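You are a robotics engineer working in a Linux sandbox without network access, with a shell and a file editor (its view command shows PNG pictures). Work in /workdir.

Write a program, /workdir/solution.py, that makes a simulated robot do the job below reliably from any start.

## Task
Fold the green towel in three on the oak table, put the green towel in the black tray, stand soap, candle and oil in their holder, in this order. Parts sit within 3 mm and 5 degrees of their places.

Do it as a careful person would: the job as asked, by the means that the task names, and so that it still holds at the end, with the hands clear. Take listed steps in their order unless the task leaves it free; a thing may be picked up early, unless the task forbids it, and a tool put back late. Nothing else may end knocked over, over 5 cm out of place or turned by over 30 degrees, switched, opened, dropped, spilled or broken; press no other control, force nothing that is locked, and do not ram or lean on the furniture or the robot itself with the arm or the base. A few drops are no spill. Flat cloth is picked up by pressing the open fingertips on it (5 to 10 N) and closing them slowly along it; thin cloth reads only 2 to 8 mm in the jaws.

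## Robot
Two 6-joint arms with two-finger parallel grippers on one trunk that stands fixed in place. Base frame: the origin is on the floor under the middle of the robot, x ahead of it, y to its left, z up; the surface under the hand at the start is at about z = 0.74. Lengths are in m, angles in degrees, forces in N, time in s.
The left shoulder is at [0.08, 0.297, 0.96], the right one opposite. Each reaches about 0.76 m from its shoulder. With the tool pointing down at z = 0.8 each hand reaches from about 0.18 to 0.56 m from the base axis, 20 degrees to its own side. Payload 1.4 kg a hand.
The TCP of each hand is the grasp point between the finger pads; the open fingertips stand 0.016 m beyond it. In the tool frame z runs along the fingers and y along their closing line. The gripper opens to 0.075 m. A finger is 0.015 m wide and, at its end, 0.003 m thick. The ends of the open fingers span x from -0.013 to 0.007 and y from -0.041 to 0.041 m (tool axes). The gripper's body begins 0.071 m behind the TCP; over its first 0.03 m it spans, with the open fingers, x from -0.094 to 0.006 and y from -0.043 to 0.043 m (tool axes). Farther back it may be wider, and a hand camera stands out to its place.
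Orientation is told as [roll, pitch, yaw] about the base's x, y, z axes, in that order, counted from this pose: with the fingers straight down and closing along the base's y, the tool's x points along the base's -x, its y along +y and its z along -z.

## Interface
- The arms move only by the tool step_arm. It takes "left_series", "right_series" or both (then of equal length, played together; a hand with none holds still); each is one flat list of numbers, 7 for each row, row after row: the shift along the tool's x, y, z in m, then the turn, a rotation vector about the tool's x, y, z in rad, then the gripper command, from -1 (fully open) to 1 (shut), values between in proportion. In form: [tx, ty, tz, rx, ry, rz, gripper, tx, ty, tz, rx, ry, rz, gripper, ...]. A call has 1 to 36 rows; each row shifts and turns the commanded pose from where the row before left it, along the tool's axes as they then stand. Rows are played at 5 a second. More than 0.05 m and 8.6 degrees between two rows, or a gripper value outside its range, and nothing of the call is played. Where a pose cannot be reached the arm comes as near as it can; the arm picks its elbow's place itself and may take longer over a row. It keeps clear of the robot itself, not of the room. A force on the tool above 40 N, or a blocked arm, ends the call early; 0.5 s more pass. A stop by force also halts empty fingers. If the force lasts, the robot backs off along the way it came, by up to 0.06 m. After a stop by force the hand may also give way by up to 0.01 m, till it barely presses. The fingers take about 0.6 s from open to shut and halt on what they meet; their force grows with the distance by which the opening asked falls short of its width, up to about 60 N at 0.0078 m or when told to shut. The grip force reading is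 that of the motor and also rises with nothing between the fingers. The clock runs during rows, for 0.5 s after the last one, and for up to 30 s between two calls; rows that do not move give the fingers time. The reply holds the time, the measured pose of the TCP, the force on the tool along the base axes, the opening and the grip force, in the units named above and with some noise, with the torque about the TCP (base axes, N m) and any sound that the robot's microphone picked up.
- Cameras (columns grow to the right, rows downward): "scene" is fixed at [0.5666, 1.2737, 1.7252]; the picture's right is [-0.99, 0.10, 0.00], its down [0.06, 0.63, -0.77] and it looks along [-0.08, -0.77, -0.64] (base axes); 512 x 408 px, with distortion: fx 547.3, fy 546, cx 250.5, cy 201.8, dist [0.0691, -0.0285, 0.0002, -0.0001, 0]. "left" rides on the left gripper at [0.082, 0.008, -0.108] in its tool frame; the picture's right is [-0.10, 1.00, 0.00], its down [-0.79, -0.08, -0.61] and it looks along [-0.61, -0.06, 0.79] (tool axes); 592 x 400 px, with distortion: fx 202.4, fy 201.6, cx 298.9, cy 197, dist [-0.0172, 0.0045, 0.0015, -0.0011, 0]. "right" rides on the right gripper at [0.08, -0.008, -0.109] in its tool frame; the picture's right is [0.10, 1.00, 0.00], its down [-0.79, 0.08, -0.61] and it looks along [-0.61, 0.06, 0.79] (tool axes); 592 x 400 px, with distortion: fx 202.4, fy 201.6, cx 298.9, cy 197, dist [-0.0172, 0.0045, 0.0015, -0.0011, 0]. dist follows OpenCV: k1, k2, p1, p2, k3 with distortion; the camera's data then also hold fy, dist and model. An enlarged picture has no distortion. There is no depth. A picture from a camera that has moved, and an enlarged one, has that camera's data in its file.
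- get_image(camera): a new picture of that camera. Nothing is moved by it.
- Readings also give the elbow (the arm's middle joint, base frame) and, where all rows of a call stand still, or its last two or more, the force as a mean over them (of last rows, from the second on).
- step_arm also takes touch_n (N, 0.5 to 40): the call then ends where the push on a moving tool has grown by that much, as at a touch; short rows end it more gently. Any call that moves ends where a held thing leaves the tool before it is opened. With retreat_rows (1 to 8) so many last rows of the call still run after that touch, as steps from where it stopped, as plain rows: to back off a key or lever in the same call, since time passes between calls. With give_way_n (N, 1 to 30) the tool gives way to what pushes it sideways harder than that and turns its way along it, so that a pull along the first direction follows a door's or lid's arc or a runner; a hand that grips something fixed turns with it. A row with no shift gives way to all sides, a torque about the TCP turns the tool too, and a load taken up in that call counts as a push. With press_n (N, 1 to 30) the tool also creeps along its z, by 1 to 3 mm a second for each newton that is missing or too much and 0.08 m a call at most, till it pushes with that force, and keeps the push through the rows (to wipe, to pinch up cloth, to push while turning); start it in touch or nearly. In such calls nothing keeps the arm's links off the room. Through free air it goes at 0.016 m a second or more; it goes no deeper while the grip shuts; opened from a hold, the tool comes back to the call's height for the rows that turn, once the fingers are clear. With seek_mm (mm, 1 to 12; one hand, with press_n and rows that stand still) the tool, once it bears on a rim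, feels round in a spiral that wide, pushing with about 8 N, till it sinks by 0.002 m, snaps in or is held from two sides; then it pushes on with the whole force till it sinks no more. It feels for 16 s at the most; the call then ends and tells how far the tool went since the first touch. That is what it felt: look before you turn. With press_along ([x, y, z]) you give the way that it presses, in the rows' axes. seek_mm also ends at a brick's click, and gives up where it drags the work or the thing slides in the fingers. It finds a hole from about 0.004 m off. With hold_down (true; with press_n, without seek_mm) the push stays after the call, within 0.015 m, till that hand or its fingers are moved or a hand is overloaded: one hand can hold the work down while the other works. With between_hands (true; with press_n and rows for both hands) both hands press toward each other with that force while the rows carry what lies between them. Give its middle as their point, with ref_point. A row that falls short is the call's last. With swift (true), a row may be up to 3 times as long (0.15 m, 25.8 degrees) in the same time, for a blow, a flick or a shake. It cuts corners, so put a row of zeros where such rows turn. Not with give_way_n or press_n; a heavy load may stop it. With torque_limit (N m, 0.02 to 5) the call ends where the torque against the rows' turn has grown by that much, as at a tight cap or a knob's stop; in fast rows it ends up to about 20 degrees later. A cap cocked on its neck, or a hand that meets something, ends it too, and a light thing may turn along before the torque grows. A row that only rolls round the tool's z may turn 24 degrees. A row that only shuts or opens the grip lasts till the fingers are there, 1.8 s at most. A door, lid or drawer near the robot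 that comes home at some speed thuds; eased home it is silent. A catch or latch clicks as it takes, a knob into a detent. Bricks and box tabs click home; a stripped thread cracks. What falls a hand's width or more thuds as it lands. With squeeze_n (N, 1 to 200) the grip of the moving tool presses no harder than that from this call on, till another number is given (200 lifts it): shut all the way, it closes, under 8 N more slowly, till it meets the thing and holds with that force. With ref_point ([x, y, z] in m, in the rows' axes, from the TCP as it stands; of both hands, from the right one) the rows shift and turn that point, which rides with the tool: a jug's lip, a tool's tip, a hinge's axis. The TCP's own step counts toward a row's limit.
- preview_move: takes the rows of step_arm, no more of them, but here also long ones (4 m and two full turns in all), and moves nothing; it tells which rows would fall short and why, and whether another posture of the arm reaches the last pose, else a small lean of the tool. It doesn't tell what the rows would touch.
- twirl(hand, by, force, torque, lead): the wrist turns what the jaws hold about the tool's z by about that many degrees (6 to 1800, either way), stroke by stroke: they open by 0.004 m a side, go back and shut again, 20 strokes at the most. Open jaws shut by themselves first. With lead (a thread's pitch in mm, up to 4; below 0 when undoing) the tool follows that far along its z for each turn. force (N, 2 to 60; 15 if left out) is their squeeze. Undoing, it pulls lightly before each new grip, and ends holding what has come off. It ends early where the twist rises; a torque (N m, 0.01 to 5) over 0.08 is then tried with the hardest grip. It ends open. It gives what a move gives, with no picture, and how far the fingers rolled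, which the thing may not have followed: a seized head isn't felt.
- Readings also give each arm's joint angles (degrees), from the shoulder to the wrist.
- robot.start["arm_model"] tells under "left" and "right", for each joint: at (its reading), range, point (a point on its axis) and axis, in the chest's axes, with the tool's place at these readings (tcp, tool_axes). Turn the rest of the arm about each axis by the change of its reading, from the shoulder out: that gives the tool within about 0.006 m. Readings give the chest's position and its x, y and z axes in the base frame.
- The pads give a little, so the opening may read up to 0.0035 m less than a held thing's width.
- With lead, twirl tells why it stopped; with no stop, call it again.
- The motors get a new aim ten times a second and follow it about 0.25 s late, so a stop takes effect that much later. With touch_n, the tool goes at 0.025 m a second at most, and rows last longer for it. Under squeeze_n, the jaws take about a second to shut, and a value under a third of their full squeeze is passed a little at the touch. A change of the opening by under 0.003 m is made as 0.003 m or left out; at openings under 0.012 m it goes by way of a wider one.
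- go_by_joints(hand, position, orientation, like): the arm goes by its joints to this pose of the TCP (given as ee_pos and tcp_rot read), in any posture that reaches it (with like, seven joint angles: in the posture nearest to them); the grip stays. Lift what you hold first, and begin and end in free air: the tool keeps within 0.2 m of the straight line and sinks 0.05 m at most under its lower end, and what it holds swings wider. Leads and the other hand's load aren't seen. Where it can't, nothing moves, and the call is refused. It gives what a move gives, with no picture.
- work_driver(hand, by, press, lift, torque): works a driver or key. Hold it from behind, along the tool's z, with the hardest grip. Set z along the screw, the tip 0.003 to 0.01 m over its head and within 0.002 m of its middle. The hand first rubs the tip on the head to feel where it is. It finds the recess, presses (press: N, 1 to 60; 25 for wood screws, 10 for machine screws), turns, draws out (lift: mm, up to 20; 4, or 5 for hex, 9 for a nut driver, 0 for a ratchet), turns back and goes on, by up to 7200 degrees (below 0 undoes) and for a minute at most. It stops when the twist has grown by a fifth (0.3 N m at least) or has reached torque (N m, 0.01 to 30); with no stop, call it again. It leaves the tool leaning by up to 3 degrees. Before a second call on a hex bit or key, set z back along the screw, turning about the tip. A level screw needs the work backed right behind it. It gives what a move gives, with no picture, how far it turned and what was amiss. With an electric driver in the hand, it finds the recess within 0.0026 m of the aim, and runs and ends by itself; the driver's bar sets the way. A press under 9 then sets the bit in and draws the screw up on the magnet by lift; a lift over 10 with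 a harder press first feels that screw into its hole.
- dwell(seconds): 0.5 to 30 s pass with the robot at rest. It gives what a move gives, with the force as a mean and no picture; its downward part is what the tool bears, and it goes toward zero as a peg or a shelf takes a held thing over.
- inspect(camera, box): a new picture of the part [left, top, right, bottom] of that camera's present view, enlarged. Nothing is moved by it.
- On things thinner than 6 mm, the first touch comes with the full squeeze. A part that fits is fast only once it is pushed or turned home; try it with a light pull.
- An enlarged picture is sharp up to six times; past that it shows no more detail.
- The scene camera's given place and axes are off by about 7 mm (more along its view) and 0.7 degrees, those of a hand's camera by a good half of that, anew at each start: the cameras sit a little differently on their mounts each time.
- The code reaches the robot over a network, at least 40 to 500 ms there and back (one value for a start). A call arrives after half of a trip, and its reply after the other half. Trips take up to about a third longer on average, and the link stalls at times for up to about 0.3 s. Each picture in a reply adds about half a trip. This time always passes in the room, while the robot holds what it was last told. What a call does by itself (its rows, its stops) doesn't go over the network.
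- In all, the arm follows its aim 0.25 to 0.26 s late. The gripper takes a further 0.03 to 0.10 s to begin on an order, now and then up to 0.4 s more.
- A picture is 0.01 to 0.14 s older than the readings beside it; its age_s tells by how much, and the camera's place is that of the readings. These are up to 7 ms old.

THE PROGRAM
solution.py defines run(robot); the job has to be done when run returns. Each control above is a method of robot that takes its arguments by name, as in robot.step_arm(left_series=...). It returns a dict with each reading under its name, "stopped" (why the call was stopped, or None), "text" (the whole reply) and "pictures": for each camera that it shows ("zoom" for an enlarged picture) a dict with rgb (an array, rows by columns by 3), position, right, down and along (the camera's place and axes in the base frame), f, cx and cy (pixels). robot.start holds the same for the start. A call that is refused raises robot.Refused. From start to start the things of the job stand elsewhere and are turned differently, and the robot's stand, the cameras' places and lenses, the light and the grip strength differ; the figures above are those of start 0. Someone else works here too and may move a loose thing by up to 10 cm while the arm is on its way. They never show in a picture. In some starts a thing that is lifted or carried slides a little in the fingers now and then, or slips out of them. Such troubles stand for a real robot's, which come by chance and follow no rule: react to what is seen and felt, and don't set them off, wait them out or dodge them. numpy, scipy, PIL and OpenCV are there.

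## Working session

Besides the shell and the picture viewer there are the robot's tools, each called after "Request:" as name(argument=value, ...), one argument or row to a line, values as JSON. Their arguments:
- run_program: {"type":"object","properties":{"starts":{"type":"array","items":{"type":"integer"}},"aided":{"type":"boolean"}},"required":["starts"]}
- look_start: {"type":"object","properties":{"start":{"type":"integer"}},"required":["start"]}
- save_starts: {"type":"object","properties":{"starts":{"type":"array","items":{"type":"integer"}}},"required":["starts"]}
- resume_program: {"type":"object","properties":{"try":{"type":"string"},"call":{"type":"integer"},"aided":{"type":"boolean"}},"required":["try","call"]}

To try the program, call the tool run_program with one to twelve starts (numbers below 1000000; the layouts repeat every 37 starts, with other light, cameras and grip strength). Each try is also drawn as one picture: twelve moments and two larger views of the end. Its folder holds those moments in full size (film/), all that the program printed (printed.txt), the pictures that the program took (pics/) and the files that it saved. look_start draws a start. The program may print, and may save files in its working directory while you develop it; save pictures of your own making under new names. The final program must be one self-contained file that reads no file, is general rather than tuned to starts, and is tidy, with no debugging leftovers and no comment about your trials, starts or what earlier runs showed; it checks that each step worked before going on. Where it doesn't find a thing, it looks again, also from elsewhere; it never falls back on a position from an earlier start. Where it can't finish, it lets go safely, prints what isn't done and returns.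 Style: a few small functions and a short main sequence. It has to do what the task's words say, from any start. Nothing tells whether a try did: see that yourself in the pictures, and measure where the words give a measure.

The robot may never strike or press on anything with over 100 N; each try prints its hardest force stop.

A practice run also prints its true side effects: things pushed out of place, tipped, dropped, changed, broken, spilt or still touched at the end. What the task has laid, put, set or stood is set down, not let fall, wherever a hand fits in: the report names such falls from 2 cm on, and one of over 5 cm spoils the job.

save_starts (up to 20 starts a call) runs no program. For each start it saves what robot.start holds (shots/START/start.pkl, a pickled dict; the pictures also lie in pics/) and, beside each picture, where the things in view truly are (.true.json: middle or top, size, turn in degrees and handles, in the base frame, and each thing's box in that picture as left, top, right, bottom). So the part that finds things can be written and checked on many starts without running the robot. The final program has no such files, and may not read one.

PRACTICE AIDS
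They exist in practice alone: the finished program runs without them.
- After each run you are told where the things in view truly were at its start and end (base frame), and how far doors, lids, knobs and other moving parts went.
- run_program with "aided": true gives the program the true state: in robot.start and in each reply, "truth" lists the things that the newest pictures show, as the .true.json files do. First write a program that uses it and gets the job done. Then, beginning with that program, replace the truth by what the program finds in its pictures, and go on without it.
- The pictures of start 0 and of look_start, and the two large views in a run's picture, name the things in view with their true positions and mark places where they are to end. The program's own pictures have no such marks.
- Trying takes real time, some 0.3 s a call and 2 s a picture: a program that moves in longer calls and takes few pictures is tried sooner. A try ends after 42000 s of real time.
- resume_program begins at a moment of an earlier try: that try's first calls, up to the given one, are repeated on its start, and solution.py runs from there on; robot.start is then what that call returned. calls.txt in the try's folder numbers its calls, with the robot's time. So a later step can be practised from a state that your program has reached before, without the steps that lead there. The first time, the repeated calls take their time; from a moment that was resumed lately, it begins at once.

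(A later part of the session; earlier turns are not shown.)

View /workdir/tmp/sheet1.png

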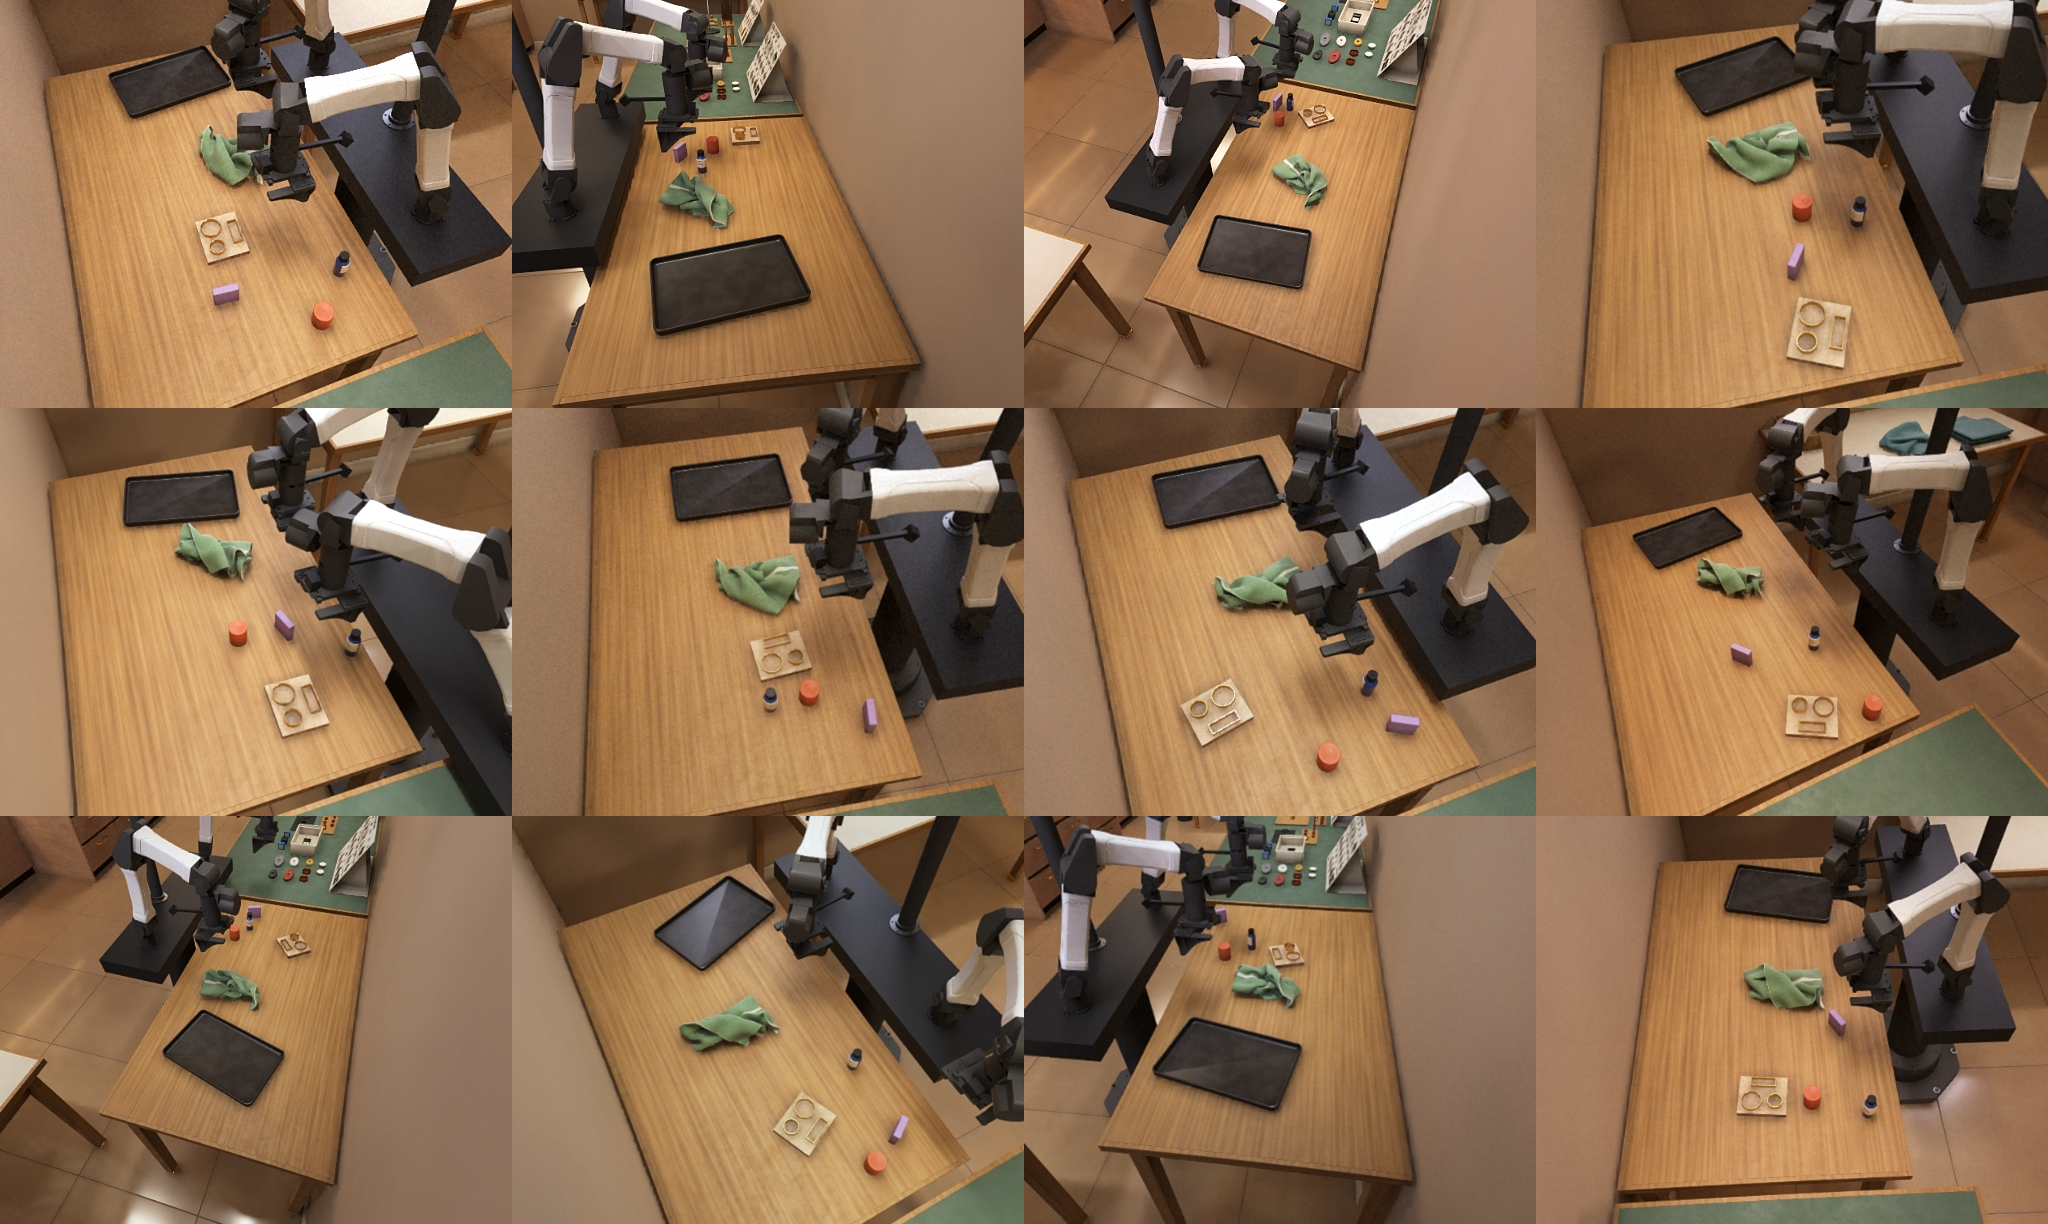

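View /workdir/tmp/sheet2.png

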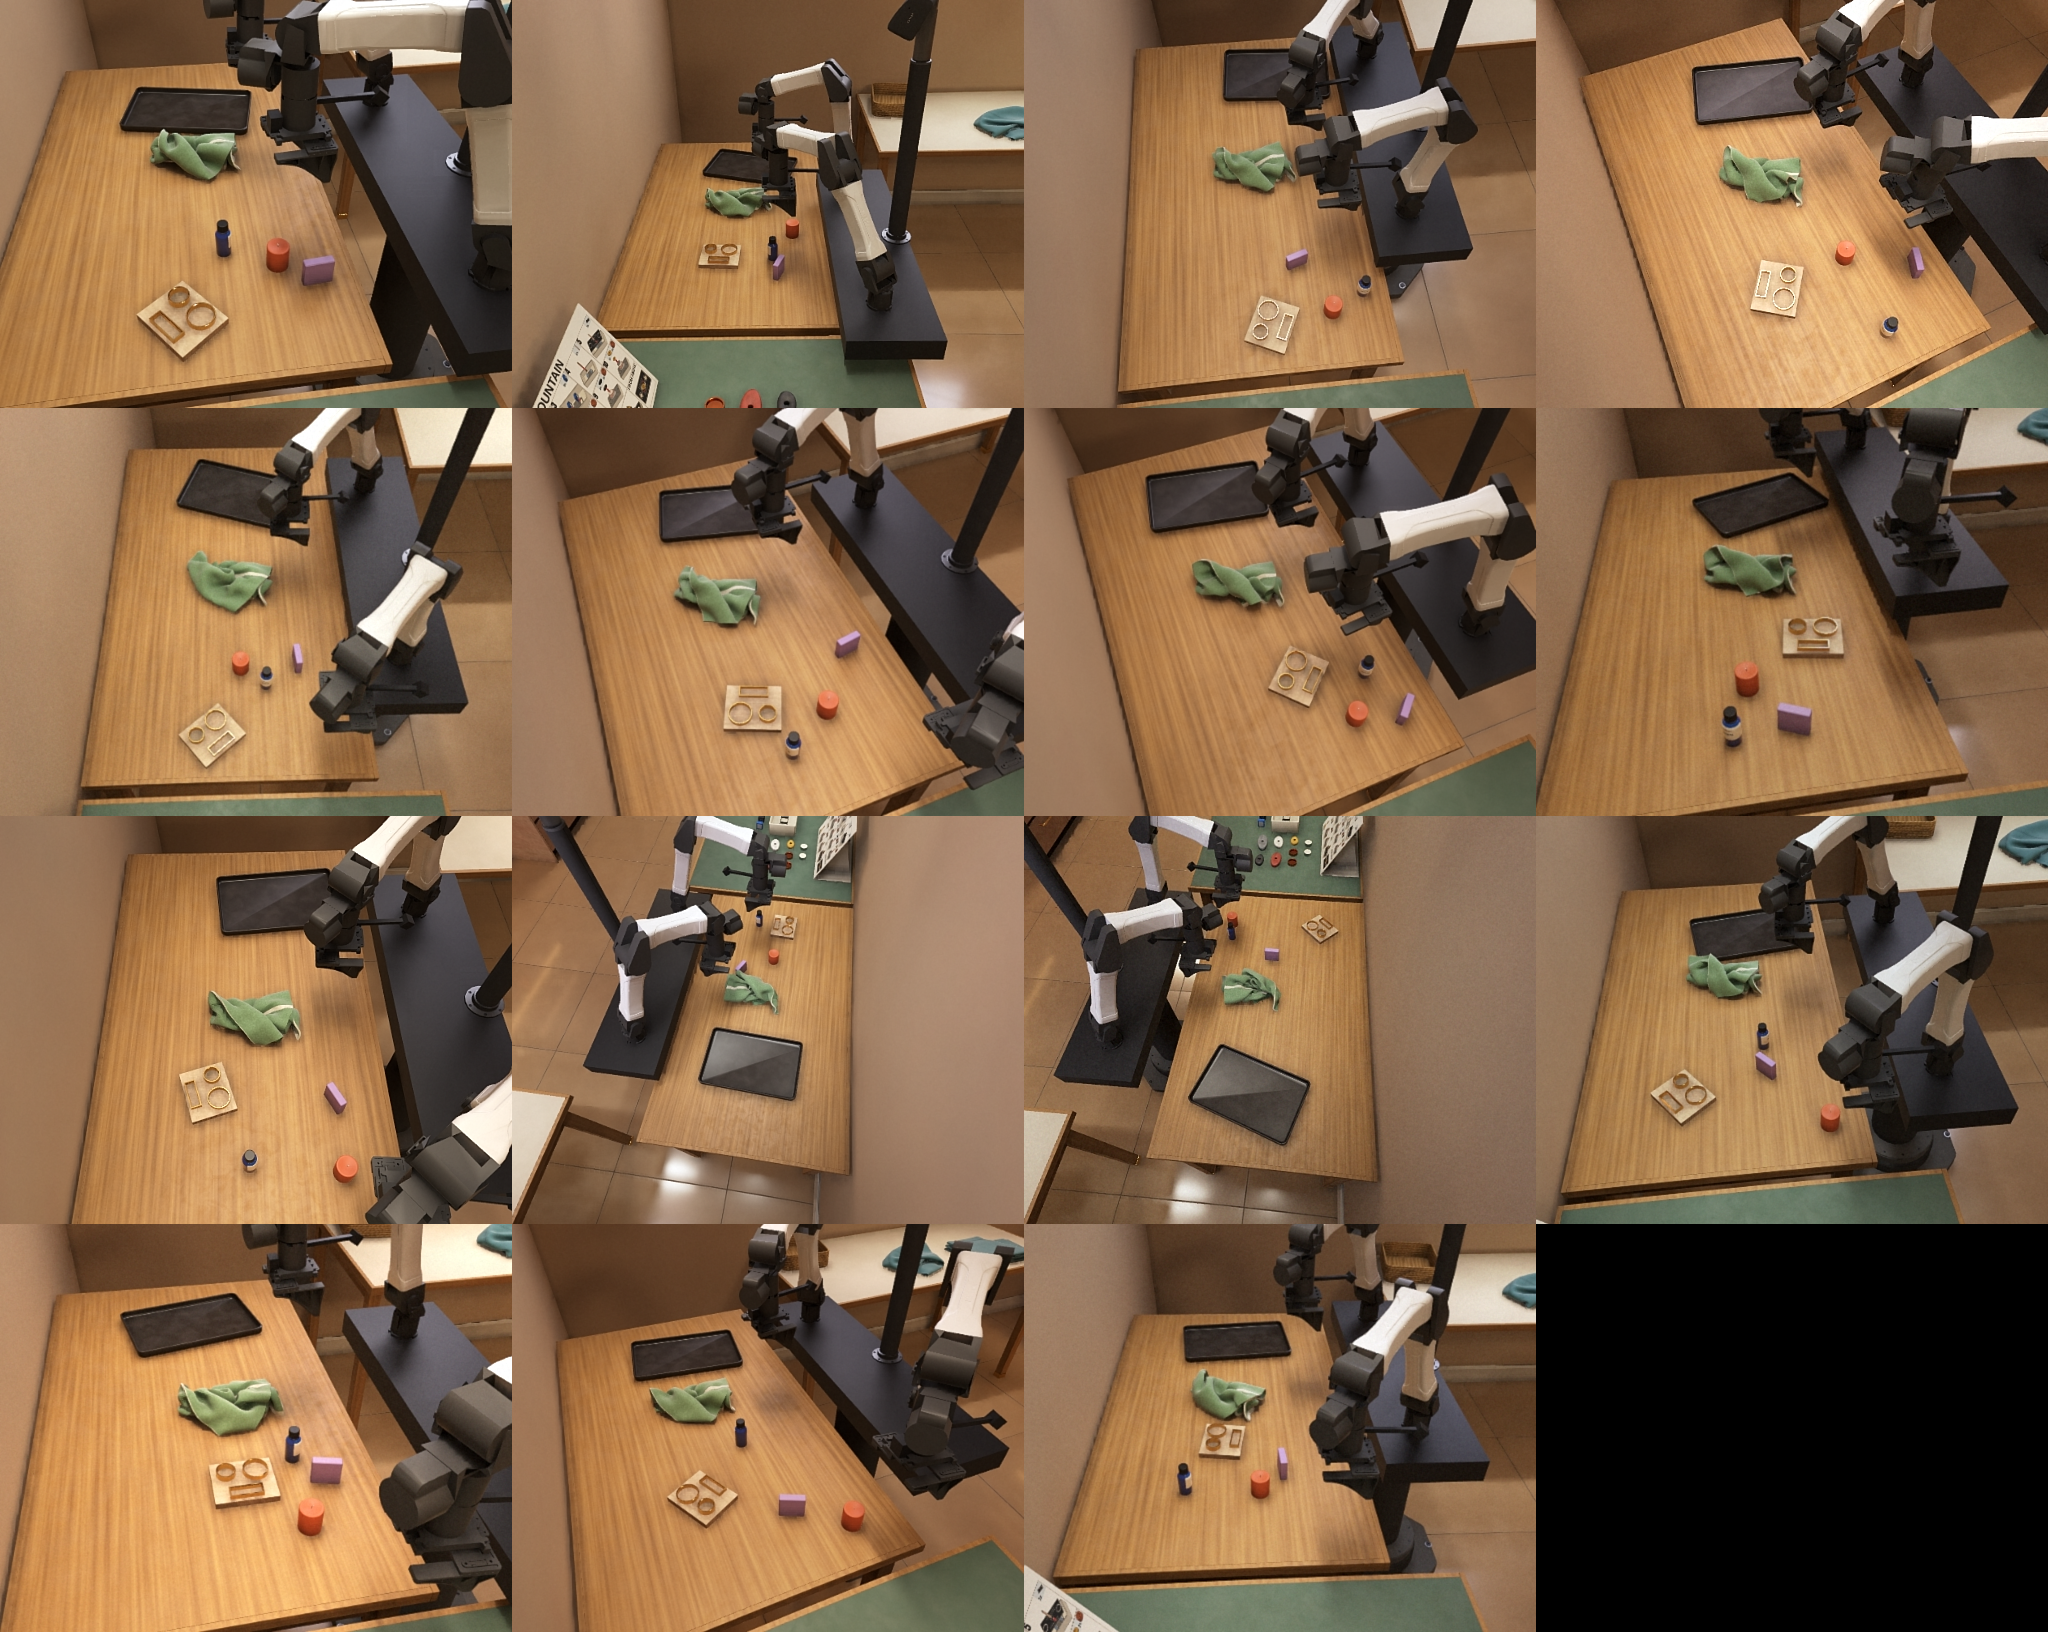

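```bash
cd /workdir; python -c "
import json,pickle
import numpy as np
np.set_printoptions(precision=3,suppress=True,linewidth=200)
for i in range(37):
    t=json.load(open(f'shots/{i}/pics/000_scene.true.json'))['things']
    t=[a for a in t if a['name']=='green towel'][0]
    c=np.array(t['centre']);c[2]=.74
    print(i,*(np.array(t['own_corners'])-c),t['lies_open'])
"
python -c "
from PIL import Image
import json
W=Image.new('RGB',(1600,1200))
for k,i in enumerate([0,1,2,5,11,13,22,26,27,30,34,35]):
    t=json.load(open(f'shots/{i}/pics/000_scene.true.json'))['things']
    b=[a for a in t if a['name']=='green towel'][0]['box']
    cx,cy=(b[0]+b[2])//2,(b[1]+b[3])//2
    W.paste(Image.open(f'shots/{i}/pics/000_scene.png').crop((cx-66,cy-37,cx+67,cy+38)).resize((532,300),Image.LANCZOS),(532*(k%3),300*(k//3)))
W.save('tmp/a.png')
"
```

```text
0 [-0.109  0.064  0.008] [-0.003  0.058  0.003] [ 0.131 -0.075  0.003] [-0.005  0.061  0.01 ] 0.19
1 [-0.095  0.08   0.008] [-0.004  0.053  0.003] [ 0.124 -0.099  0.003] [0.014 0.061 0.002] 0.27
2 [-0.083  0.098  0.009] [0.001 0.066 0.003] [ 0.1   -0.11   0.005] [0.051 0.064 0.003] 0.2
3 [-0.099  0.089  0.009] [-0.001  0.061  0.003] [ 0.095 -0.112  0.017] [0.018 0.054 0.005] 0.22
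4 [-0.097  0.078  0.005] [-0.006  0.06   0.003] [ 0.115 -0.102  0.003] [-0.004  0.054  0.01 ] 0.18
5 [-0.062  0.112  0.008] [0.026 0.039 0.003] [ 0.048 -0.141  0.007] [0.032 0.054 0.008] 0.21
6 [-0.08   0.099  0.01 ] [0.015 0.059 0.003] [ 0.082 -0.12   0.006] [0.001 0.09  0.003] 0.19
7 [-0.11   0.056  0.008] [-0.011  0.055  0.003] [ 0.134 -0.065  0.003] [-0.009  0.066  0.003] 0.2
8 [-0.038  0.12   0.008] [0.036 0.048 0.003] [ 0.049 -0.137  0.003] [0.075 0.041 0.003] 0.19
9 [-0.094  0.08   0.006] [-0.007  0.059  0.003] [ 0.112 -0.1    0.004] [0.023 0.064 0.003] 0.2
10 [-0.041  0.117  0.003] [0.025 0.035 0.003] [ 0.042 -0.144  0.004] [0.021 0.051 0.003] 0.2
11 [-0.069  0.117  0.008] [0.03  0.05  0.003] [ 0.063 -0.129  0.003] [0.052 0.045 0.013] 0.19
12 [-0.065  0.11   0.003] [0.019 0.04  0.003] [ 0.063 -0.132  0.003] [0.079 0.046 0.004] 0.19
13 [-0.116  0.054  0.008] [-0.008  0.054  0.003] [ 0.131 -0.07   0.007] [0.01  0.067 0.01 ] 0.22
14 [-0.05   0.114  0.005] [0.03  0.043 0.003] [ 0.062 -0.135  0.003] [0.028 0.058 0.012] 0.17
15 [-0.092  0.077  0.007] [-0.013  0.057  0.003] [ 0.118 -0.098  0.006] [-0.014  0.051  0.008] 0.2
16 [-0.111  0.062  0.007] [-0.01   0.061  0.002] [ 0.127 -0.073  0.003] [-0.007  0.064  0.024] 0.18
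17 [-0.068  0.114  0.008] [0.031 0.046 0.003] [ 0.065 -0.134  0.003] [0.032 0.056 0.017] 0.17
18 [-0.119  0.067  0.006] [-0.013  0.065  0.003] [ 0.128 -0.072  0.003] [0.024 0.032 0.003] 0.2
19 [-0.109  0.074  0.004] [-0.007  0.067  0.003] [ 0.128 -0.073  0.003] [0.001 0.062 0.021] 0.18
20 [-0.112  0.073  0.017] [0.008 0.049 0.003] [ 0.103 -0.103  0.003] [0.013 0.055 0.003] 0.2
21 [-0.102  0.074  0.005] [0.002 0.061 0.003] [ 0.126 -0.074  0.003] [0.038 0.061 0.003] 0.19
22 [-0.106  0.068  0.005] [-0.014  0.056  0.003] [ 0.111 -0.091  0.005] [-0.008  0.057  0.003] 0.2
23 [-0.115  0.054  0.007] [-0.012  0.054  0.003] [ 0.124 -0.065  0.004] [0.    0.047 0.003] 0.21
24 [-0.115  0.062  0.008] [-0.02   0.065  0.003] [ 0.126 -0.077  0.003] [-0.004  0.066  0.007] 0.2
25 [-0.048  0.118  0.005] [0.03  0.046 0.003] [ 0.059 -0.13   0.003] [0.045 0.043 0.003] 0.18
26 [-0.099  0.09   0.009] [-0.001  0.054  0.004] [ 0.091 -0.121  0.003] [0.029 0.055 0.003] 0.25
27 [-0.058  0.116  0.011] [0.027 0.053 0.003] [ 0.065 -0.136  0.003] [0.06  0.054 0.003] 0.2
28 [-0.075  0.101  0.008] [0.016 0.062 0.003] [ 0.1   -0.111  0.003] [0.011 0.062 0.021] 0.18
29 [-0.093  0.084  0.008] [-0.003  0.062  0.003] [ 0.118 -0.089  0.003] [0.027 0.07  0.003] 0.18
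30 [-0.104  0.066  0.011] [-0.006  0.062  0.003] [ 0.128 -0.076  0.003] [-0.006  0.07   0.003] 0.18
31 [-0.108  0.074  0.006] [-0.01   0.061  0.003] [ 0.133 -0.083  0.003] [-0.001  0.062  0.003] 0.18
32 [-0.114  0.063  0.007] [-0.008  0.058  0.003] [ 0.118 -0.087  0.008] [-0.031  0.068  0.005] 0.2
33 [-0.106  0.077  0.011] [0.008 0.053 0.003] [ 0.104 -0.102  0.003] [0.029 0.052 0.003] 0.19
34 [-0.115  0.058  0.009] [-0.007  0.055  0.003] [ 0.108 -0.081  0.01 ] [0.004 0.056 0.009] 0.21
35 [-0.099  0.074  0.003] [-0.007  0.053  0.003] [ 0.108 -0.1    0.004] [0.008 0.044 0.004] 0.22
36 [-0.069  0.106  0.006] [0.007 0.063 0.003] [ 0.068 -0.129  0.004] [0.034 0.043 0.003] 0.19
```

View /workdir/tmp/a.png

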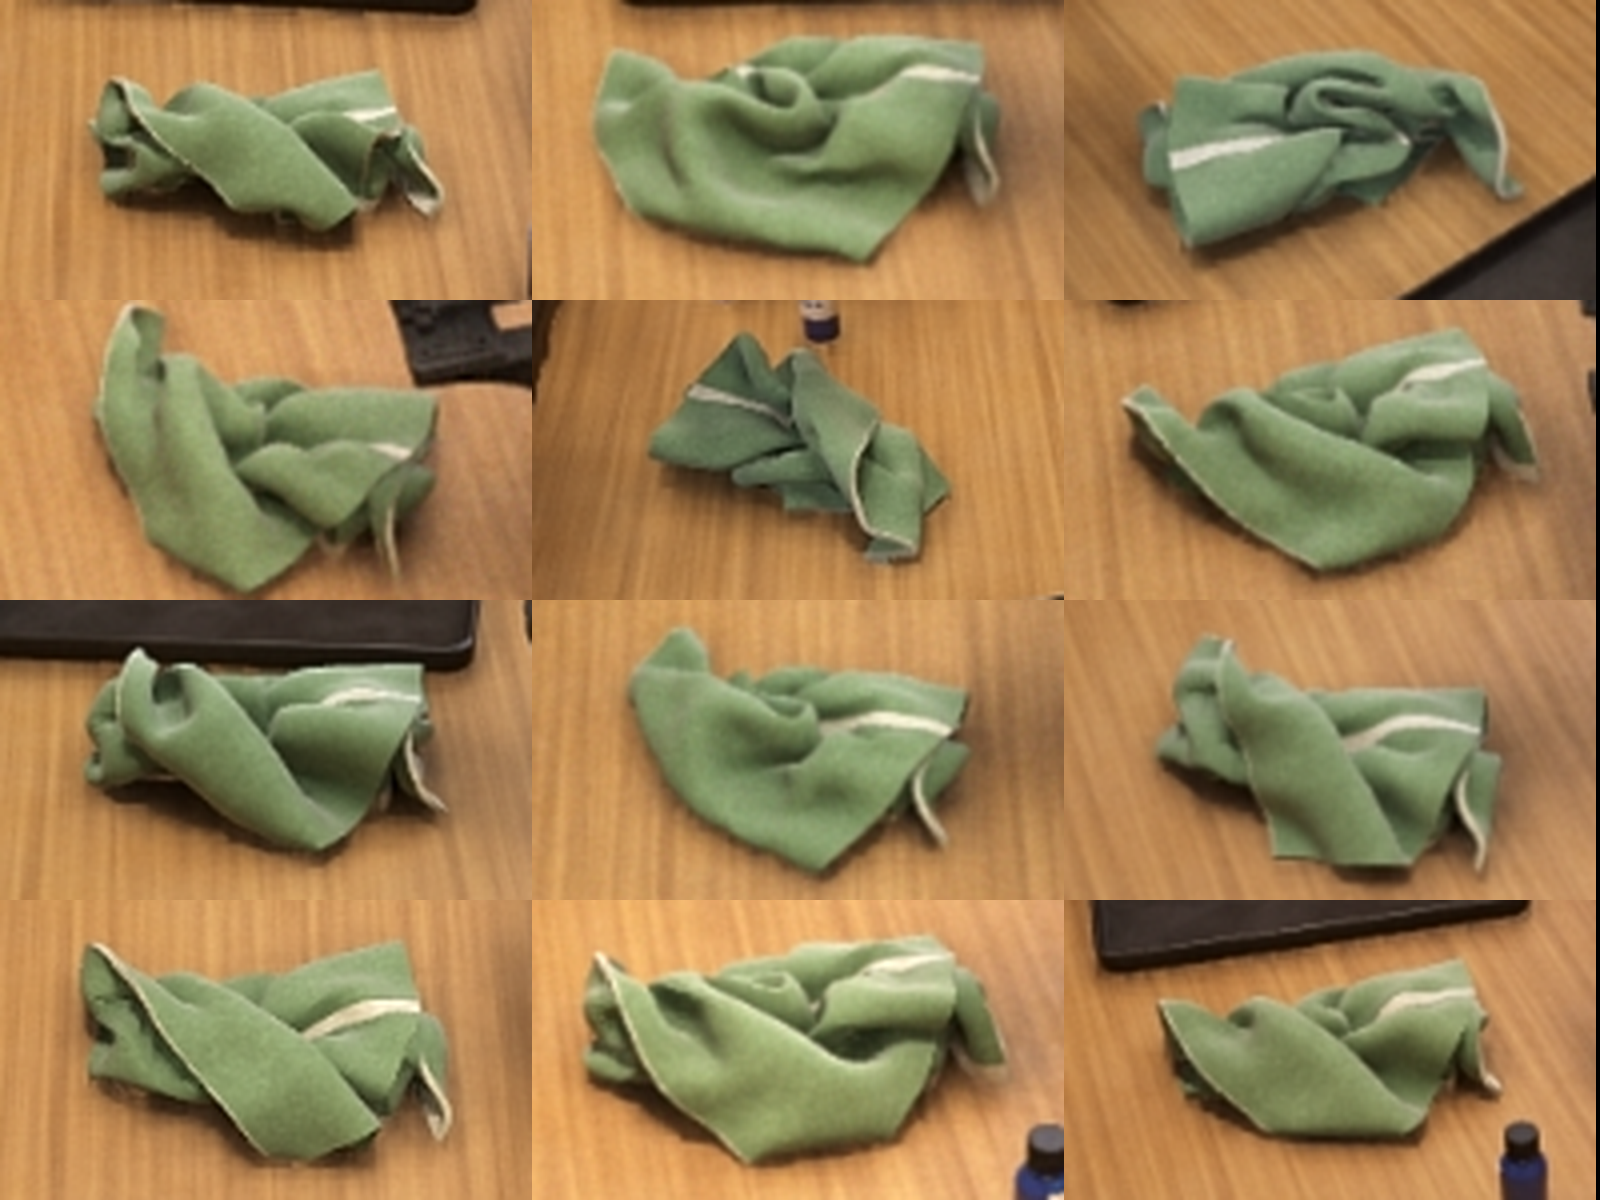

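```bash
cd /workdir; mkdir -p dev; cat > solution.py <<'EOF'
import numpy as np, time, os, pickle
from scipy.spatial.transform import Rotation as Rot
np.set_printoptions(precision=4, suppress=True, linewidth=200)
DOWN = np.diag([-1., 1, -1])
def rot_of(rpy): return Rot.from_euler('xyz', rpy, degrees=True).as_matrix() @ DOWN
def rpy_of(R): return Rot.from_matrix(R @ DOWN).as_euler('xyz', degrees=True)

class H:
    def __init__(s, robot, name):
        s.robot, s.name = robot, name
        s.sync(robot.start); s.g = -1
    def sync(s, r):
        s.p = np.array(r[s.name + '_ee_pos']); s.R = rot_of(r[s.name + '_tcp_rot'])
    def rows(s, p, R=None, g=None, step=0.03, hold=0):
        R = s.R if R is None else R
        if g is not None: s.g = g
        p = np.array(p, float)
        w = Rot.from_matrix(s.R.T @ R).as_rotvec()
        n = int(max(1, np.ceil(np.linalg.norm(p - s.p) / step), np.ceil(np.linalg.norm(w) / 0.14)))
        d = (p - s.p) / n
        out = []
        for i in range(n):
            out += list(s.R.T @ d) + list(w / n) + [s.g]
            s.R = s.R @ Rot.from_rotvec(w / n).as_matrix()
        out += [0, 0, 0, 0, 0, 0, s.g] * hold
        s.p = p
        return [float(v) for v in out]
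    def go(s, p, R=None, g=None, step=0.03, hold=0, **kw):
        t = time.time()
        r = s.robot.step_arm(**{s.name + '_series': s.rows(p, R, g, step, hold)}, **kw)
        print('cmd', s.p, rpy_of(s.R).round(1), 'got', r[s.name + '_ee_pos'], r[s.name + '_tcp_rot'], 'F', r[s.name + '_ft_force'], 'w', r[s.name + '_grip_width'], r[s.name + '_grip_force'], r['stopped'], 't', r['time'], 'real %.1f' % (time.time() - t), list(r['pictures']))
        return r

def run(robot):
    print(os.getcwd(), [m for m in dir(robot) if m[0] != '_'])
    L, R = H(robot, 'left'), H(robot, 'right')
    tw = [t for t in robot.start['truth'] if t['name'] == 'green towel'][0]
    c = np.array(tw['own_corners'])
    r = L.go([0.3, 0.4, 1.0], rot_of([0, 0, 0])); print(r['text']); print(r.keys())
    R.go([0.3, -0.08, 0.85], rot_of([0, 0, 0]))
    R.go(R.p, hold=3)
    R.go([0.3, -0.08, 0.78])
    r = R.go([0.3, -0.08, 0.73], step=0.005, touch_n=5); print(r['text'])
    R.go(R.p, hold=3)
    R.go(R.p + [0, 0, 0.05])
    R.go(R.p + [0, 0, 0.05])
    R.sync(r := R.go(R.p, hold=1))
    r = robot.preview_move(right_series=[-0.4, 0, 0, 0, 0, 0, -1]); print(r['text']); print({k: v for k, v in r.items() if k != 'text'})
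    R.go([0.35, -0.05, 0.88])
    t = time.time()
    r = robot.get_image(camera='right'); print(r['text'], time.time() - t)
    b = tw['box']
    t = time.time()
    r = robot.inspect(camera='scene', box=[b[0] - 10, b[1] - 10, b[2] + 10, b[3] + 10]); print(r['text'], time.time() - t)
    print({k: (v if k != 'rgb' else v.shape) for k, v in r['pictures']['zoom'].items()})
    r = robot.inspect(camera='right', box=[200, 100, 400, 300]); print(r['text'], time.time() - t)
    print({k: (v if k != 'rgb' else v.shape) for k, v in r['pictures']['zoom'].items()})
    p = c[0] + [0.012, -0.012, 0]
    R.go([p[0], p[1], 0.85], rot_of([0, 0, 45]), g=-0.3)
    R.go([p[0], p[1], 0.79])
    robot.get_image(camera='right')
    R.go([p[0], p[1], 0.74], step=0.005, touch_n=5)
    r = R.go(R.p, g=1, hold=8, press_n=6); print(r['text'])
    R.sync(r)
    robot.get_image(camera='right')
    R.go([p[0], p[1] - 0.05, 0.95])
    robot.get_image(camera='scene')
    r = R.go([0.5, -0.02, 1.35], rot_of([0, -90, 30]))
    r = robot.get_image(camera='scene')
    print(r['truth'])
    robot.get_image(camera='right')
EOF
```

```text
(no output)
```

Request:
run_program(
  starts=[0],
  aided=true,
)

```text
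start 0: the program crashed; ended at 14 s after 12 calls; force stops 0; side effects: none; picture: runs/004_start0/film.png
truly, at the start (base frame, m): green towel middle [0.533, 0.028, 0.769], its own corners [[0.424, 0.092, 0.748], [0.53, 0.086, 0.743], [0.664, -0.047, 0.743], [0.528, 0.089, 0.75]], 19% lying open; oak table top [0.585, -0.03, 0.74], turned 90.0 degrees; guest tray top [0.512, -0.304, 0.745], turned -101.0 degrees; stone holder middle [0.608, 0.337, 0.755], turned -162.0 degrees; guest soap middle [0.3, 0.351, 0.77], turned -65.0 degrees; votive candle middle [0.37, 0.362, 0.767], turned -71.0 degrees; bath oil middle [0.349, 0.174, 0.782], turned -77.0 degrees; black tray middle [0.512, -0.304, 0.751], turned -101.0 degrees
truly, at the end (base frame, m): green towel middle [0.533, 0.028, 0.769], its own corners [[0.424, 0.092, 0.748], [0.53, 0.086, 0.743], [0.664, -0.047, 0.743], [0.528, 0.089, 0.75]], 19% lying open; oak table top [0.585, -0.03, 0.74], turned 90.0 degrees; guest tray top [0.512, -0.304, 0.745], turned -101.0 degrees; stone holder middle [0.608, 0.337, 0.755], turned -162.0 degrees; guest soap middle [0.3, 0.351, 0.77], turned -65.0 degrees; votive candle middle [0.37, 0.362, 0.767], turned -71.0 degrees; bath oil middle [0.349, 0.174, 0.782], turned -77.0 degrees; black tray middle [0.512, -0.304, 0.751], turned -101.0 degrees
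3  -0.08  0.78] [-0.  0. -0.] got [0.2975, -0.0807, 0.8069] [0.5, 0.4, 0.2] F [0.5, -0.7, -3.4] w 0.0751 0.0 None t 10.3 real 1.0 []
cmd [ 0.3  -0.08  0.83] [-0.  0. -0.] got [0.2981, -0.08, 0.8569] [0.5, 0.4, 0.1] F [1.6, 1.5, -1.1] w 0.0751 0.0 None t 11.3 real 1.0 []
cmd [ 0.3  -0.08  0.83] [-0.  0. -0.] got [0.2981, -0.0798, 0.8568] [0.5, 0.4, 0.2] F [0.4, 0.2, -0.8] w 0.0751 0.0 None t 12.4 real 1.2 []
right hand would fall short: row 1 (row 1: joint 4 at its end (1 is at the shoulder); short by 0.215 m and 0.0 degrees; no clear posture reaches the last pose from here)
{'stopped': None, 'right hand would fall short': 'row 1 (row 1: joint 4 at its end (1 is at the shoulder); short by 0.215 m and 0.0 degrees; no clear posture reaches the last pose from here)', 'truth': [{'name': 'green towel', 'centre': [0.533, 0.028, 0.769], 'corners': [[0.413, 0.082, 0.757], [0.448, -0.051, 0.765], [0.664, -0.047, 0.743], [0.644, 0.045, 0.743]], 'top_z': 0.815, 'own_corners': [[0.424, 0.092, 0.748], [0.53, 0.086, 0.743], [0.664, -0.047, 0.743], [0.528, 0.089, 0.75]], 'lies_open': 0.19}, {'name': 'oak table', 'top': [0.585, -0.03, 0.74], 'size': [1.18, 0.69], 'yaw': 90.0}, {'name': 'guest tray', 'top': [0.512, -0.304, 0.745], 'size': [0.22, 0.35], 'yaw': -101.0}, {'name': 'stone holder', 'centre': [0.608, 0.337, 0.755], 'size': [0.128, 0.109, 0.03], 'yaw': -162.0, 'tilt': 0, 'foot_top_z': [0.74, 0.77]}, {'name': 'guest soap', 'centre': [0.3, 0.351, 0.77], 'size': [0.06, 0.018, 0.06], 'yaw': -65.0, 'tilt': 0, 'foot_top_z': [0.74, 0.8]}, {'name': 'votive candle', 'centre': [0.37, 0.362, 0.767], 'size': [0.046, 0.046, 0.055], 'yaw': -71.0, 'tilt': 0, 'foot_top_z': [0.74, 0.795]}, {'name': 'bath oil', 'centre': [0.349, 0.174, 0.782], 'size': [0.033, 0.033, 0.084], 'yaw': -77.0, 'tilt': 0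, 'foot_top_z': [0.74, 0.824]}, {'name': 'black tray', 'centre': [0.512, -0.304, 0.751], 'size': [0.23, 0.36, 0.022], 'yaw': -101.0, 'tilt': 0, 'foot_top_z': [0.74, 0.762]}], 'pictures': {}}
cmd [ 0.35 -0.05  0.88] [0.5 0.4 0.2] got [0.3506, -0.0498, 0.881] [0.6, 0.2, 0.0] F [-4.9, -3.4, -0.7] w 0.0751 0.0 None t 13.7 real 1.1 []
taken 1.1210224628448486
Traceback (most recent call last):
  File "solution.py", line 52, in run
    b = tw['box']
        ~~^^^^^^^
KeyError: 'box'
```

```bash
cd /workdir; ls -R runs/004_start0 | head -50; head -c 5000 runs/004_start0/printed.txt; cut -c1-200 runs/004_start0/calls.txt
```

```text
runs/004_start0:
calls.txt
film
film.png
pics
printed.txt
solution.py

runs/004_start0/film:
00_0s.png
01_0s.png
02_6s.png
03_6s.png
04_6s.png
05_6s.png
06_11s.png
07_11s.png
08_11s.png
09_11s.png
10_14s.png
11_14s.png

runs/004_start0/pics:
000_left.json
000_left.png
000_right.json
000_right.png
000_scene.json
000_scene.png
014_right.json
014_right.png
/workdir/runs/004_start0 ['Refused', 'start']
cmd [0.3 0.4 1. ] [-0.  0.  0.] got [0.2981, 0.4002, 1.0013] [0.6, 0.4, 0.2] F [-3.3, -2.3, -1.3] w 0.0751 0.0 None t 1.6 real 1.5 []
time: 1.6
left_ee_pos: [0.2981, 0.4002, 1.0013]
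left_tcp_rot: [0.6, 0.4, 0.2]
left_ft_force: [-3.3, -2.3, -1.3]
left_wrist_torque: [0.0, 0.04, 0.03]
left_grip_width: 0.0751
left_grip_force: 0.0
left_joint angles: [-19.2, 6.3, 0.0, 93.2, 80.7, 90.7, -19.0]
left_elbow: [0.1061, 0.316, 1.222]
right_ee_pos: [0.2718, -0.0263, 0.9603]
right_tcp_rot: [0.3, 0.0, 0.2]
right_ft_force: [0.5, -1.0, -0.1]
right_wrist_torque: [-0.02, -0.01, 0.01]
right_grip_width: 0.0751
right_grip_force: 0.0
right_joint angles: [46.9, 22.6, 0.0, 81.9, 75.3, 89.8, 46.7]
right_elbow: [0.1429, -0.2109, 1.2041]
left joints allow a turn about the tool's z of: [100.0, -140.0]
chest position: [-0.0, -0.0001, 0.9601]
chest axes: [[1.0, 0.0, 0.0], [0.0, 1.0, 0.0], [0.0, 0.0, 1.0]]
dict_keys(['stopped', 'text', 'time', 'left_ee_pos', 'left_tcp_rot', 'left_ft_force', 'left_wrist_torque', 'left_grip_width', 'left_grip_force', 'left_joint angles', 'left_elbow', 'right_ee_pos', 'right_tcp_rot', 'right_ft_force', 'right_wrist_torque', 'right_grip_width', 'right_grip_force', 'right_joint angles', 'right_elbow', "left joints allow a turn about the tool's z of", 'chest position', 'chest axes', 'truth', 'pictures'])
cmd [ 0.3  -0.08  0.85] [-0.  0. -0.] got [0.3002, -0.0792, 0.8501] [0.2, -0.1, 0.0] F [-0.3, -0.2, 1.4] w 0.0751 0.1 None t 3.2 real 1.6 []
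cmd [ 0.3  -0.08  0.85] [-0.  0. -0.] got [0.3001, -0.0793, 0.8502] [0.2, -0.1, -0.1] F [0.2, -0.3, 1.5] w 0.0751 0.0 None t 4.6 real 1.3 []
cmd [ 0.3  -0.08  0.78] [-0.  0. -0.] got [0.3001, -0.0797, 0.7816] [0.2, 0.0, -0.1] F [-0.6, 0.1, 1.9] w 0.0751 0.0 None t 5.8 real 1.2 []
cmd [ 0.3  -0.08  0.73] [-0.  0. -0.] got [0.2991, -0.0795, 0.7582] [0.6, 0.4, 0.1] F [1.9, 1.6, 0.6] w 0.0751 0.0 stopped in row 7 (right hand): the force on the tool changed by as much as was asked; the commanded pose now lies on the row's line, as far along as the tool got t 7.9 real 2.2 []
time: 7.9
left_ee_pos: [0.2976, 0.4011, 1.0014]
left_tcp_rot: [0.7, 0.5, 0.2]
left_ft_force: [0.0, 0.0, 0.8]
left_wrist_torque: [0.05, -0.01, 0.01]
left_grip_width: 0.0751
left_grip_force: 0.0
left_joint angles: [-19.3, 6.2, 0.0, 93.2, 80.8, 90.8, -19.1]
left_elbow: [0.1061, 0.316, 1.222]
right_ee_pos: [0.2991, -0.0795, 0.7582]
right_tcp_rot: [0.6, 0.4, 0.1]
right_ft_force: [1.9, 1.6, 0.6]
right_wrist_torque: [0.03, 0.06, 0.03]
right_grip_width: 0.0751
right_grip_force: 0.0
right_joint angles: [37.6, 36.4, 0.0, 111.1, 32.5, 89.3, 37.5]
right_elbow: [0.1999, -0.192, 1.172]
right joints allow a turn about the tool's z of: [80.0, -160.0]
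chest position: [-0.0, -0.0001, 0.9601]
chest axes: [[1.0, 0.0, 0.0], [0.0, 1.0, 0.0], [0.0, 0.0, 1.0]]
stopped in row 7 (right hand): the force on the tool changed by as much as was asked; the commanded pose now lies on the row's line, as far along as the tool got
cmd [ 0.3  -0.08  0.73] [-0.  0. -0.] got [0.2991, -0.0795, 0.7583] [0.6, 0.4, 0.1] F [0.7, 0.5, -0.3] w 0.0751 0.1 None t 9.3 real 1.3 []
cmd [ 0.3  -0.08  0.78] [-0.  0. -0.] got [0.2975, -0.0807, 0.8069] [0.5, 0.4, 0.2] F [0.5, -0.7, -3.4] w 0.0751 0.0 None t 10.3 real 1.0 []
cmd [ 0.3  -0.08  0.83] [-0.  0. -0.] got [0.2981, -0.08, 0.8569] [0.5, 0.4, 0.1] F [1.6, 1.5, -1.1] w 0.0751 0.0 None t 11.3 real 1.0 []
cmd [ 0.3  -0.08  0.83] [-0.  0. -0.] got [0.2981, -0.0798, 0.8568] [0.5, 0.4, 0.2] F [0.4, 0.2, -0.8] w 0.0751 0.0 None t 12.4 real 1.2 []
right hand would fall short: row 1 (row 1: joint 4 at its end (1 is at the shoulder); short by 0.215 m and 0.0 degrees; no clear posture reaches the last pose from here)
{'stopped': None, 'right hand would fall short': 'row 1 (row 1: joint 4 at its end (1 is at the shoulder); short by 0.215 m and 0.0 degrees; no clear posture reaches the last pose from here)', 'truth': [{'name': 'green towel', 'centre': [0.533, 0.028, 0.769], 'corners': [[0.413, 0.082, 0.757], [0.448, -0.051, 0.765], [0.664, -0.047, 0.743], [0.644, 0.045, 0.743]], 'top_z': 0.815, 'own_corners': [[0.424, 0.092, 0.748], [0.53, 0.086, 0.743], [0.664, -0.047, 0.743], [0.528, 0.089, 0.75]], 'lies_open': 0.19}, {'name': 'oak table', 'top': [0.585, -0.03, 0.74], 'size': [1.18, 0.69], 'yaw': 90.0}, {'name': 'guest tray', 'top': [0.512, -0.304, 0.745], 'size': [0.22, 0.35], 'yaw': -101.0}, {'name': 'stone holder', 'centre': [0.608, 0.337, 0.755], 'size': [0.128, 0.109, 0.03], 'yaw': -162.0, 'tilt': 0, 'foot_top_z':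 [0.74, 0.77]}, {'name': 'guest soap', 'centre': [0.3, 0.351, 0.77], 'size': [0.06, 0.018, 0.06], 'yaw': -65.0, 'tilt': 0, 'foot_top_z': [0.74, 0.8]}, {'name': 'votive candle', 'centre': [0.37, 0.362, 0.767], 'size': [0.046, 0.046, 0.055], 'yaw': -71.0, 'tilt': 0, 'foot_top_z': [0.74, 0.795]}, {'name': 'bath oil', 'centre': [0.349, 0.174, 0.782], 'size': [0.033, 0.033, 0.084], 'yaw': -77.0, 'tilt': 0, 'foot_top_z': [0.74, 0.824]}, {'name': 'black tray', 'cen1 1.6 s step_arm
2 3.2 s step_arm
3 4.6 s step_arm
4 5.8 s step_arm
5 7.9 s step_arm
6 9.3 s step_arm
7 10.3 s step_arm
8 11.3 s step_arm
9 12.4 s step_arm
10 12.5 s preview_move
11 13.7 s step_arm
12 13.8 s get_image
```

```bash
cd /workdir; python - <<'EOF'
s=open('solution.py').read()
i=s.index('def run(robot)')
s=s[:i]+'''def run(robot):
    import sys; sys.stdout = open('log.txt', 'w', buffering=1)
    L, R = H(robot, 'left'), H(robot, 'right')
    tw = [t for t in robot.start['truth'] if t['name'] == 'green towel'][0]
    c = np.array(tw['own_corners'])
    r = L.go([0.3, 0.4, 1.0], rot_of([0, 0, 0]))
    R.go([0.35, -0.05, 0.88], rot_of([0, 0, 0]))
    r = robot.get_image(camera='right')
    b = tw['box']
    t = time.time()
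    r = robot.inspect(camera='scene', box=[b[0] - 10, b[1] - 10, b[2] + 10, b[3] + 10]); print(r['text'], time.time() - t)
    print({k: (v if k != 'rgb' else v.shape) for k, v in r['pictures']['zoom'].items()}, r.keys())
    r = robot.inspect(camera='right', box=[200, 100, 400, 300]); print(r['text'], time.time() - t)
    print({k: (v if k != 'rgb' else v.shape) for k, v in r['pictures']['zoom'].items()})
    p = c[0] + [0.012, -0.012, 0]
    R.go([p[0], p[1], 0.85], rot_of([0, 0, 45]), g=-0.3)
    R.go([p[0], p[1], 0.79])
    robot.get_image(camera='right')
    R.sync(R.go([p[0], p[1], 0.74], step=0.005, touch_n=5))
    r = R.go(R.p, g=1, hold=8, press_n=6); print(r['text'][-200:])
    R.sync(r)
    robot.get_image(camera='right')
    R.go([p[0], p[1] - 0.05, 0.95])
    robot.get_image(camera='scene')
    r = R.go([0.5, -0.02, 1.35], rot_of([0, -90, 30]))
    r = robot.get_image(camera='scene')
    print(r['truth'][0])
    robot.get_image(camera='right')
'''
open('solution.py','w').write(s)
EOF
```

```text
(no output)
```

Request:
run_program(
  starts=[0],
  aided=true,
)

```text
start 0: the program crashed; ended at 3 s after 3 calls; force stops 0; side effects: none; picture: runs/005_start0/film.png
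truly, at the start (base frame, m): green towel middle [0.533, 0.028, 0.769], its own corners [[0.424, 0.092, 0.748], [0.53, 0.086, 0.743], [0.664, -0.047, 0.743], [0.528, 0.089, 0.75]], 19% lying open; oak table top [0.585, -0.03, 0.74], turned 90.0 degrees; guest tray top [0.512, -0.304, 0.745], turned -101.0 degrees; stone holder middle [0.608, 0.337, 0.755], turned -162.0 degrees; guest soap middle [0.3, 0.351, 0.77], turned -65.0 degrees; votive candle middle [0.37, 0.362, 0.767], turned -71.0 degrees; bath oil middle [0.349, 0.174, 0.782], turned -77.0 degrees; black tray middle [0.512, -0.304, 0.751], turned -101.0 degrees
truly, at the end (base frame, m): green towel middle [0.533, 0.028, 0.769], its own corners [[0.424, 0.092, 0.748], [0.53, 0.086, 0.743], [0.664, -0.047, 0.743], [0.528, 0.089, 0.75]], 19% lying open; oak table top [0.585, -0.03, 0.74], turned 90.0 degrees; guest tray top [0.512, -0.304, 0.745], turned -101.0 degrees; stone holder middle [0.608, 0.337, 0.755], turned -162.0 degrees; guest soap middle [0.3, 0.351, 0.77], turned -65.0 degrees; votive candle middle [0.37, 0.362, 0.767], turned -71.0 degrees; bath oil middle [0.349, 0.174, 0.782], turned -77.0 degrees; black tray middle [0.512, -0.304, 0.751], turned -101.0 degrees
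Traceback (most recent call last):
  File "solution.py", line 42, in run
    b = tw['box']
        ~~^^^^^^^
KeyError: 'box'
```

```bash
cd /workdir; python - <<'EOF'
s=open('solution.py').read()
s=s.replace("b = tw['box']","b = [177, 172, 266, 212]")
open('solution.py','w').write(s)
EOF
python - <<'EOF'
import pickle,numpy as np
np.set_printoptions(precision=4,suppress=True,linewidth=200)
from scipy.spatial.transform import Rotation as Rot
for i in [0,1,5]:
  d=pickle.load(open(f'/workdir/shots/{i}/start.pkl','rb'))
  for h in ['left','right']:
    m=d['arm_model'][h]
    P=np.array(m['point']);A=np.array(m['axis']);at=np.array(m['at'])
    def fk(q):
        R=np.eye(3);t=np.zeros(3);pts=[]
        for j in range(7):
            pts.append(R@P[j]+t)
            Rj=Rot.from_rotvec(A[j]*np.radians(q[j]-at[j])).as_matrix()
            t=t+R@(P[j]-Rj@P[j]);R=R@Rj
        return R@np.array(m['tcp'])+t,R@np.array(m['tool_axes']).T,np.array(pts)
    p,R,pts=fk([0,0,0,90,90,90,0])
    print(h,p,R.ravel());
    if i==0: print(pts)
EOF
```

```text
left [0.281  0.3    0.0837] [-1.     -0.0001 -0.     -0.      1.      0.0001  0.      0.0001 -1.    ]
[[ 0.06    0.3    -0.0409]
 [ 0.08    0.3    -0.    ]
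 [ 0.08    0.3    -0.    ]
 [ 0.08    0.3     0.264 ]
 [ 0.325   0.3     0.324 ]
 [ 0.3644  0.3     0.25  ]
 [ 0.325   0.3     0.2147]]
right [ 0.281  -0.3     0.0837] [-1.     -0.0002  0.0001 -0.0002  1.      0.0001 -0.0001  0.0001 -1.    ]
[[ 0.06   -0.3    -0.0409]
 [ 0.08   -0.3     0.    ]
 [ 0.08   -0.3     0.    ]
 [ 0.08   -0.3     0.264 ]
 [ 0.3249 -0.3     0.324 ]
 [ 0.3645 -0.3     0.25  ]
 [ 0.325  -0.2999  0.2147]]
left [0.281  0.3    0.0837] [-1.      0.     -0.0001  0.      1.      0.0001 -0.      0.0001 -1.0001]
right [ 0.2809 -0.3     0.0837] [-1.  0.  0.  0.  1. -0. -0. -0. -1.]
left [0.281  0.3    0.0837] [-1.     -0.0001 -0.0001 -0.0001  1.      0.      0.0001  0.0001 -1.    ]
right [ 0.281  -0.3     0.0837] [-1.     -0.     -0.0001 -0.      1.     -0.      0.0002 -0.     -1.    ]
```

Request:
run_program(
  starts=[0],
  aided=true,
)

```text
start 0: the program ran to its end; ended at 16 s after 16 calls; force stops 0; side effects: none; picture: runs/006_start0/film.png
truly, at the start (base frame, m): green towel middle [0.533, 0.028, 0.769], its own corners [[0.424, 0.092, 0.748], [0.53, 0.086, 0.743], [0.664, -0.047, 0.743], [0.528, 0.089, 0.75]], 19% lying open; oak table top [0.585, -0.03, 0.74], turned 90.0 degrees; guest tray top [0.512, -0.304, 0.745], turned -101.0 degrees; stone holder middle [0.608, 0.337, 0.755], turned -162.0 degrees; guest soap middle [0.3, 0.351, 0.77], turned -65.0 degrees; votive candle middle [0.37, 0.362, 0.767], turned -71.0 degrees; bath oil middle [0.349, 0.174, 0.782], turned -77.0 degrees; black tray middle [0.512, -0.304, 0.751], turned -101.0 degrees
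truly, at the end (base frame, m): green towel middle [0.533, 0.028, 0.768], its own corners [[0.426, 0.092, 0.748], [0.53, 0.086, 0.743], [0.664, -0.047, 0.743], [0.528, 0.089, 0.749]], 19% lying open; oak table top [0.585, -0.03, 0.74], turned 90.0 degrees; guest tray top [0.512, -0.304, 0.745], turned -101.0 degrees; stone holder middle [0.608, 0.337, 0.755], turned -162.0 degrees; guest soap middle [0.3, 0.351, 0.77], turned -65.0 degrees; votive candle middle [0.37, 0.362, 0.767], turned -71.0 degrees; bath oil middle [0.349, 0.174, 0.782], turned -77.0 degrees
solution.py:58: UserWarning: Gimbal lock detected. Setting third angle to zero since it is not possible to uniquely determine all angles.
  r = R.go([0.5, -0.02, 1.35], rot_of([0, -90, 30]))
```

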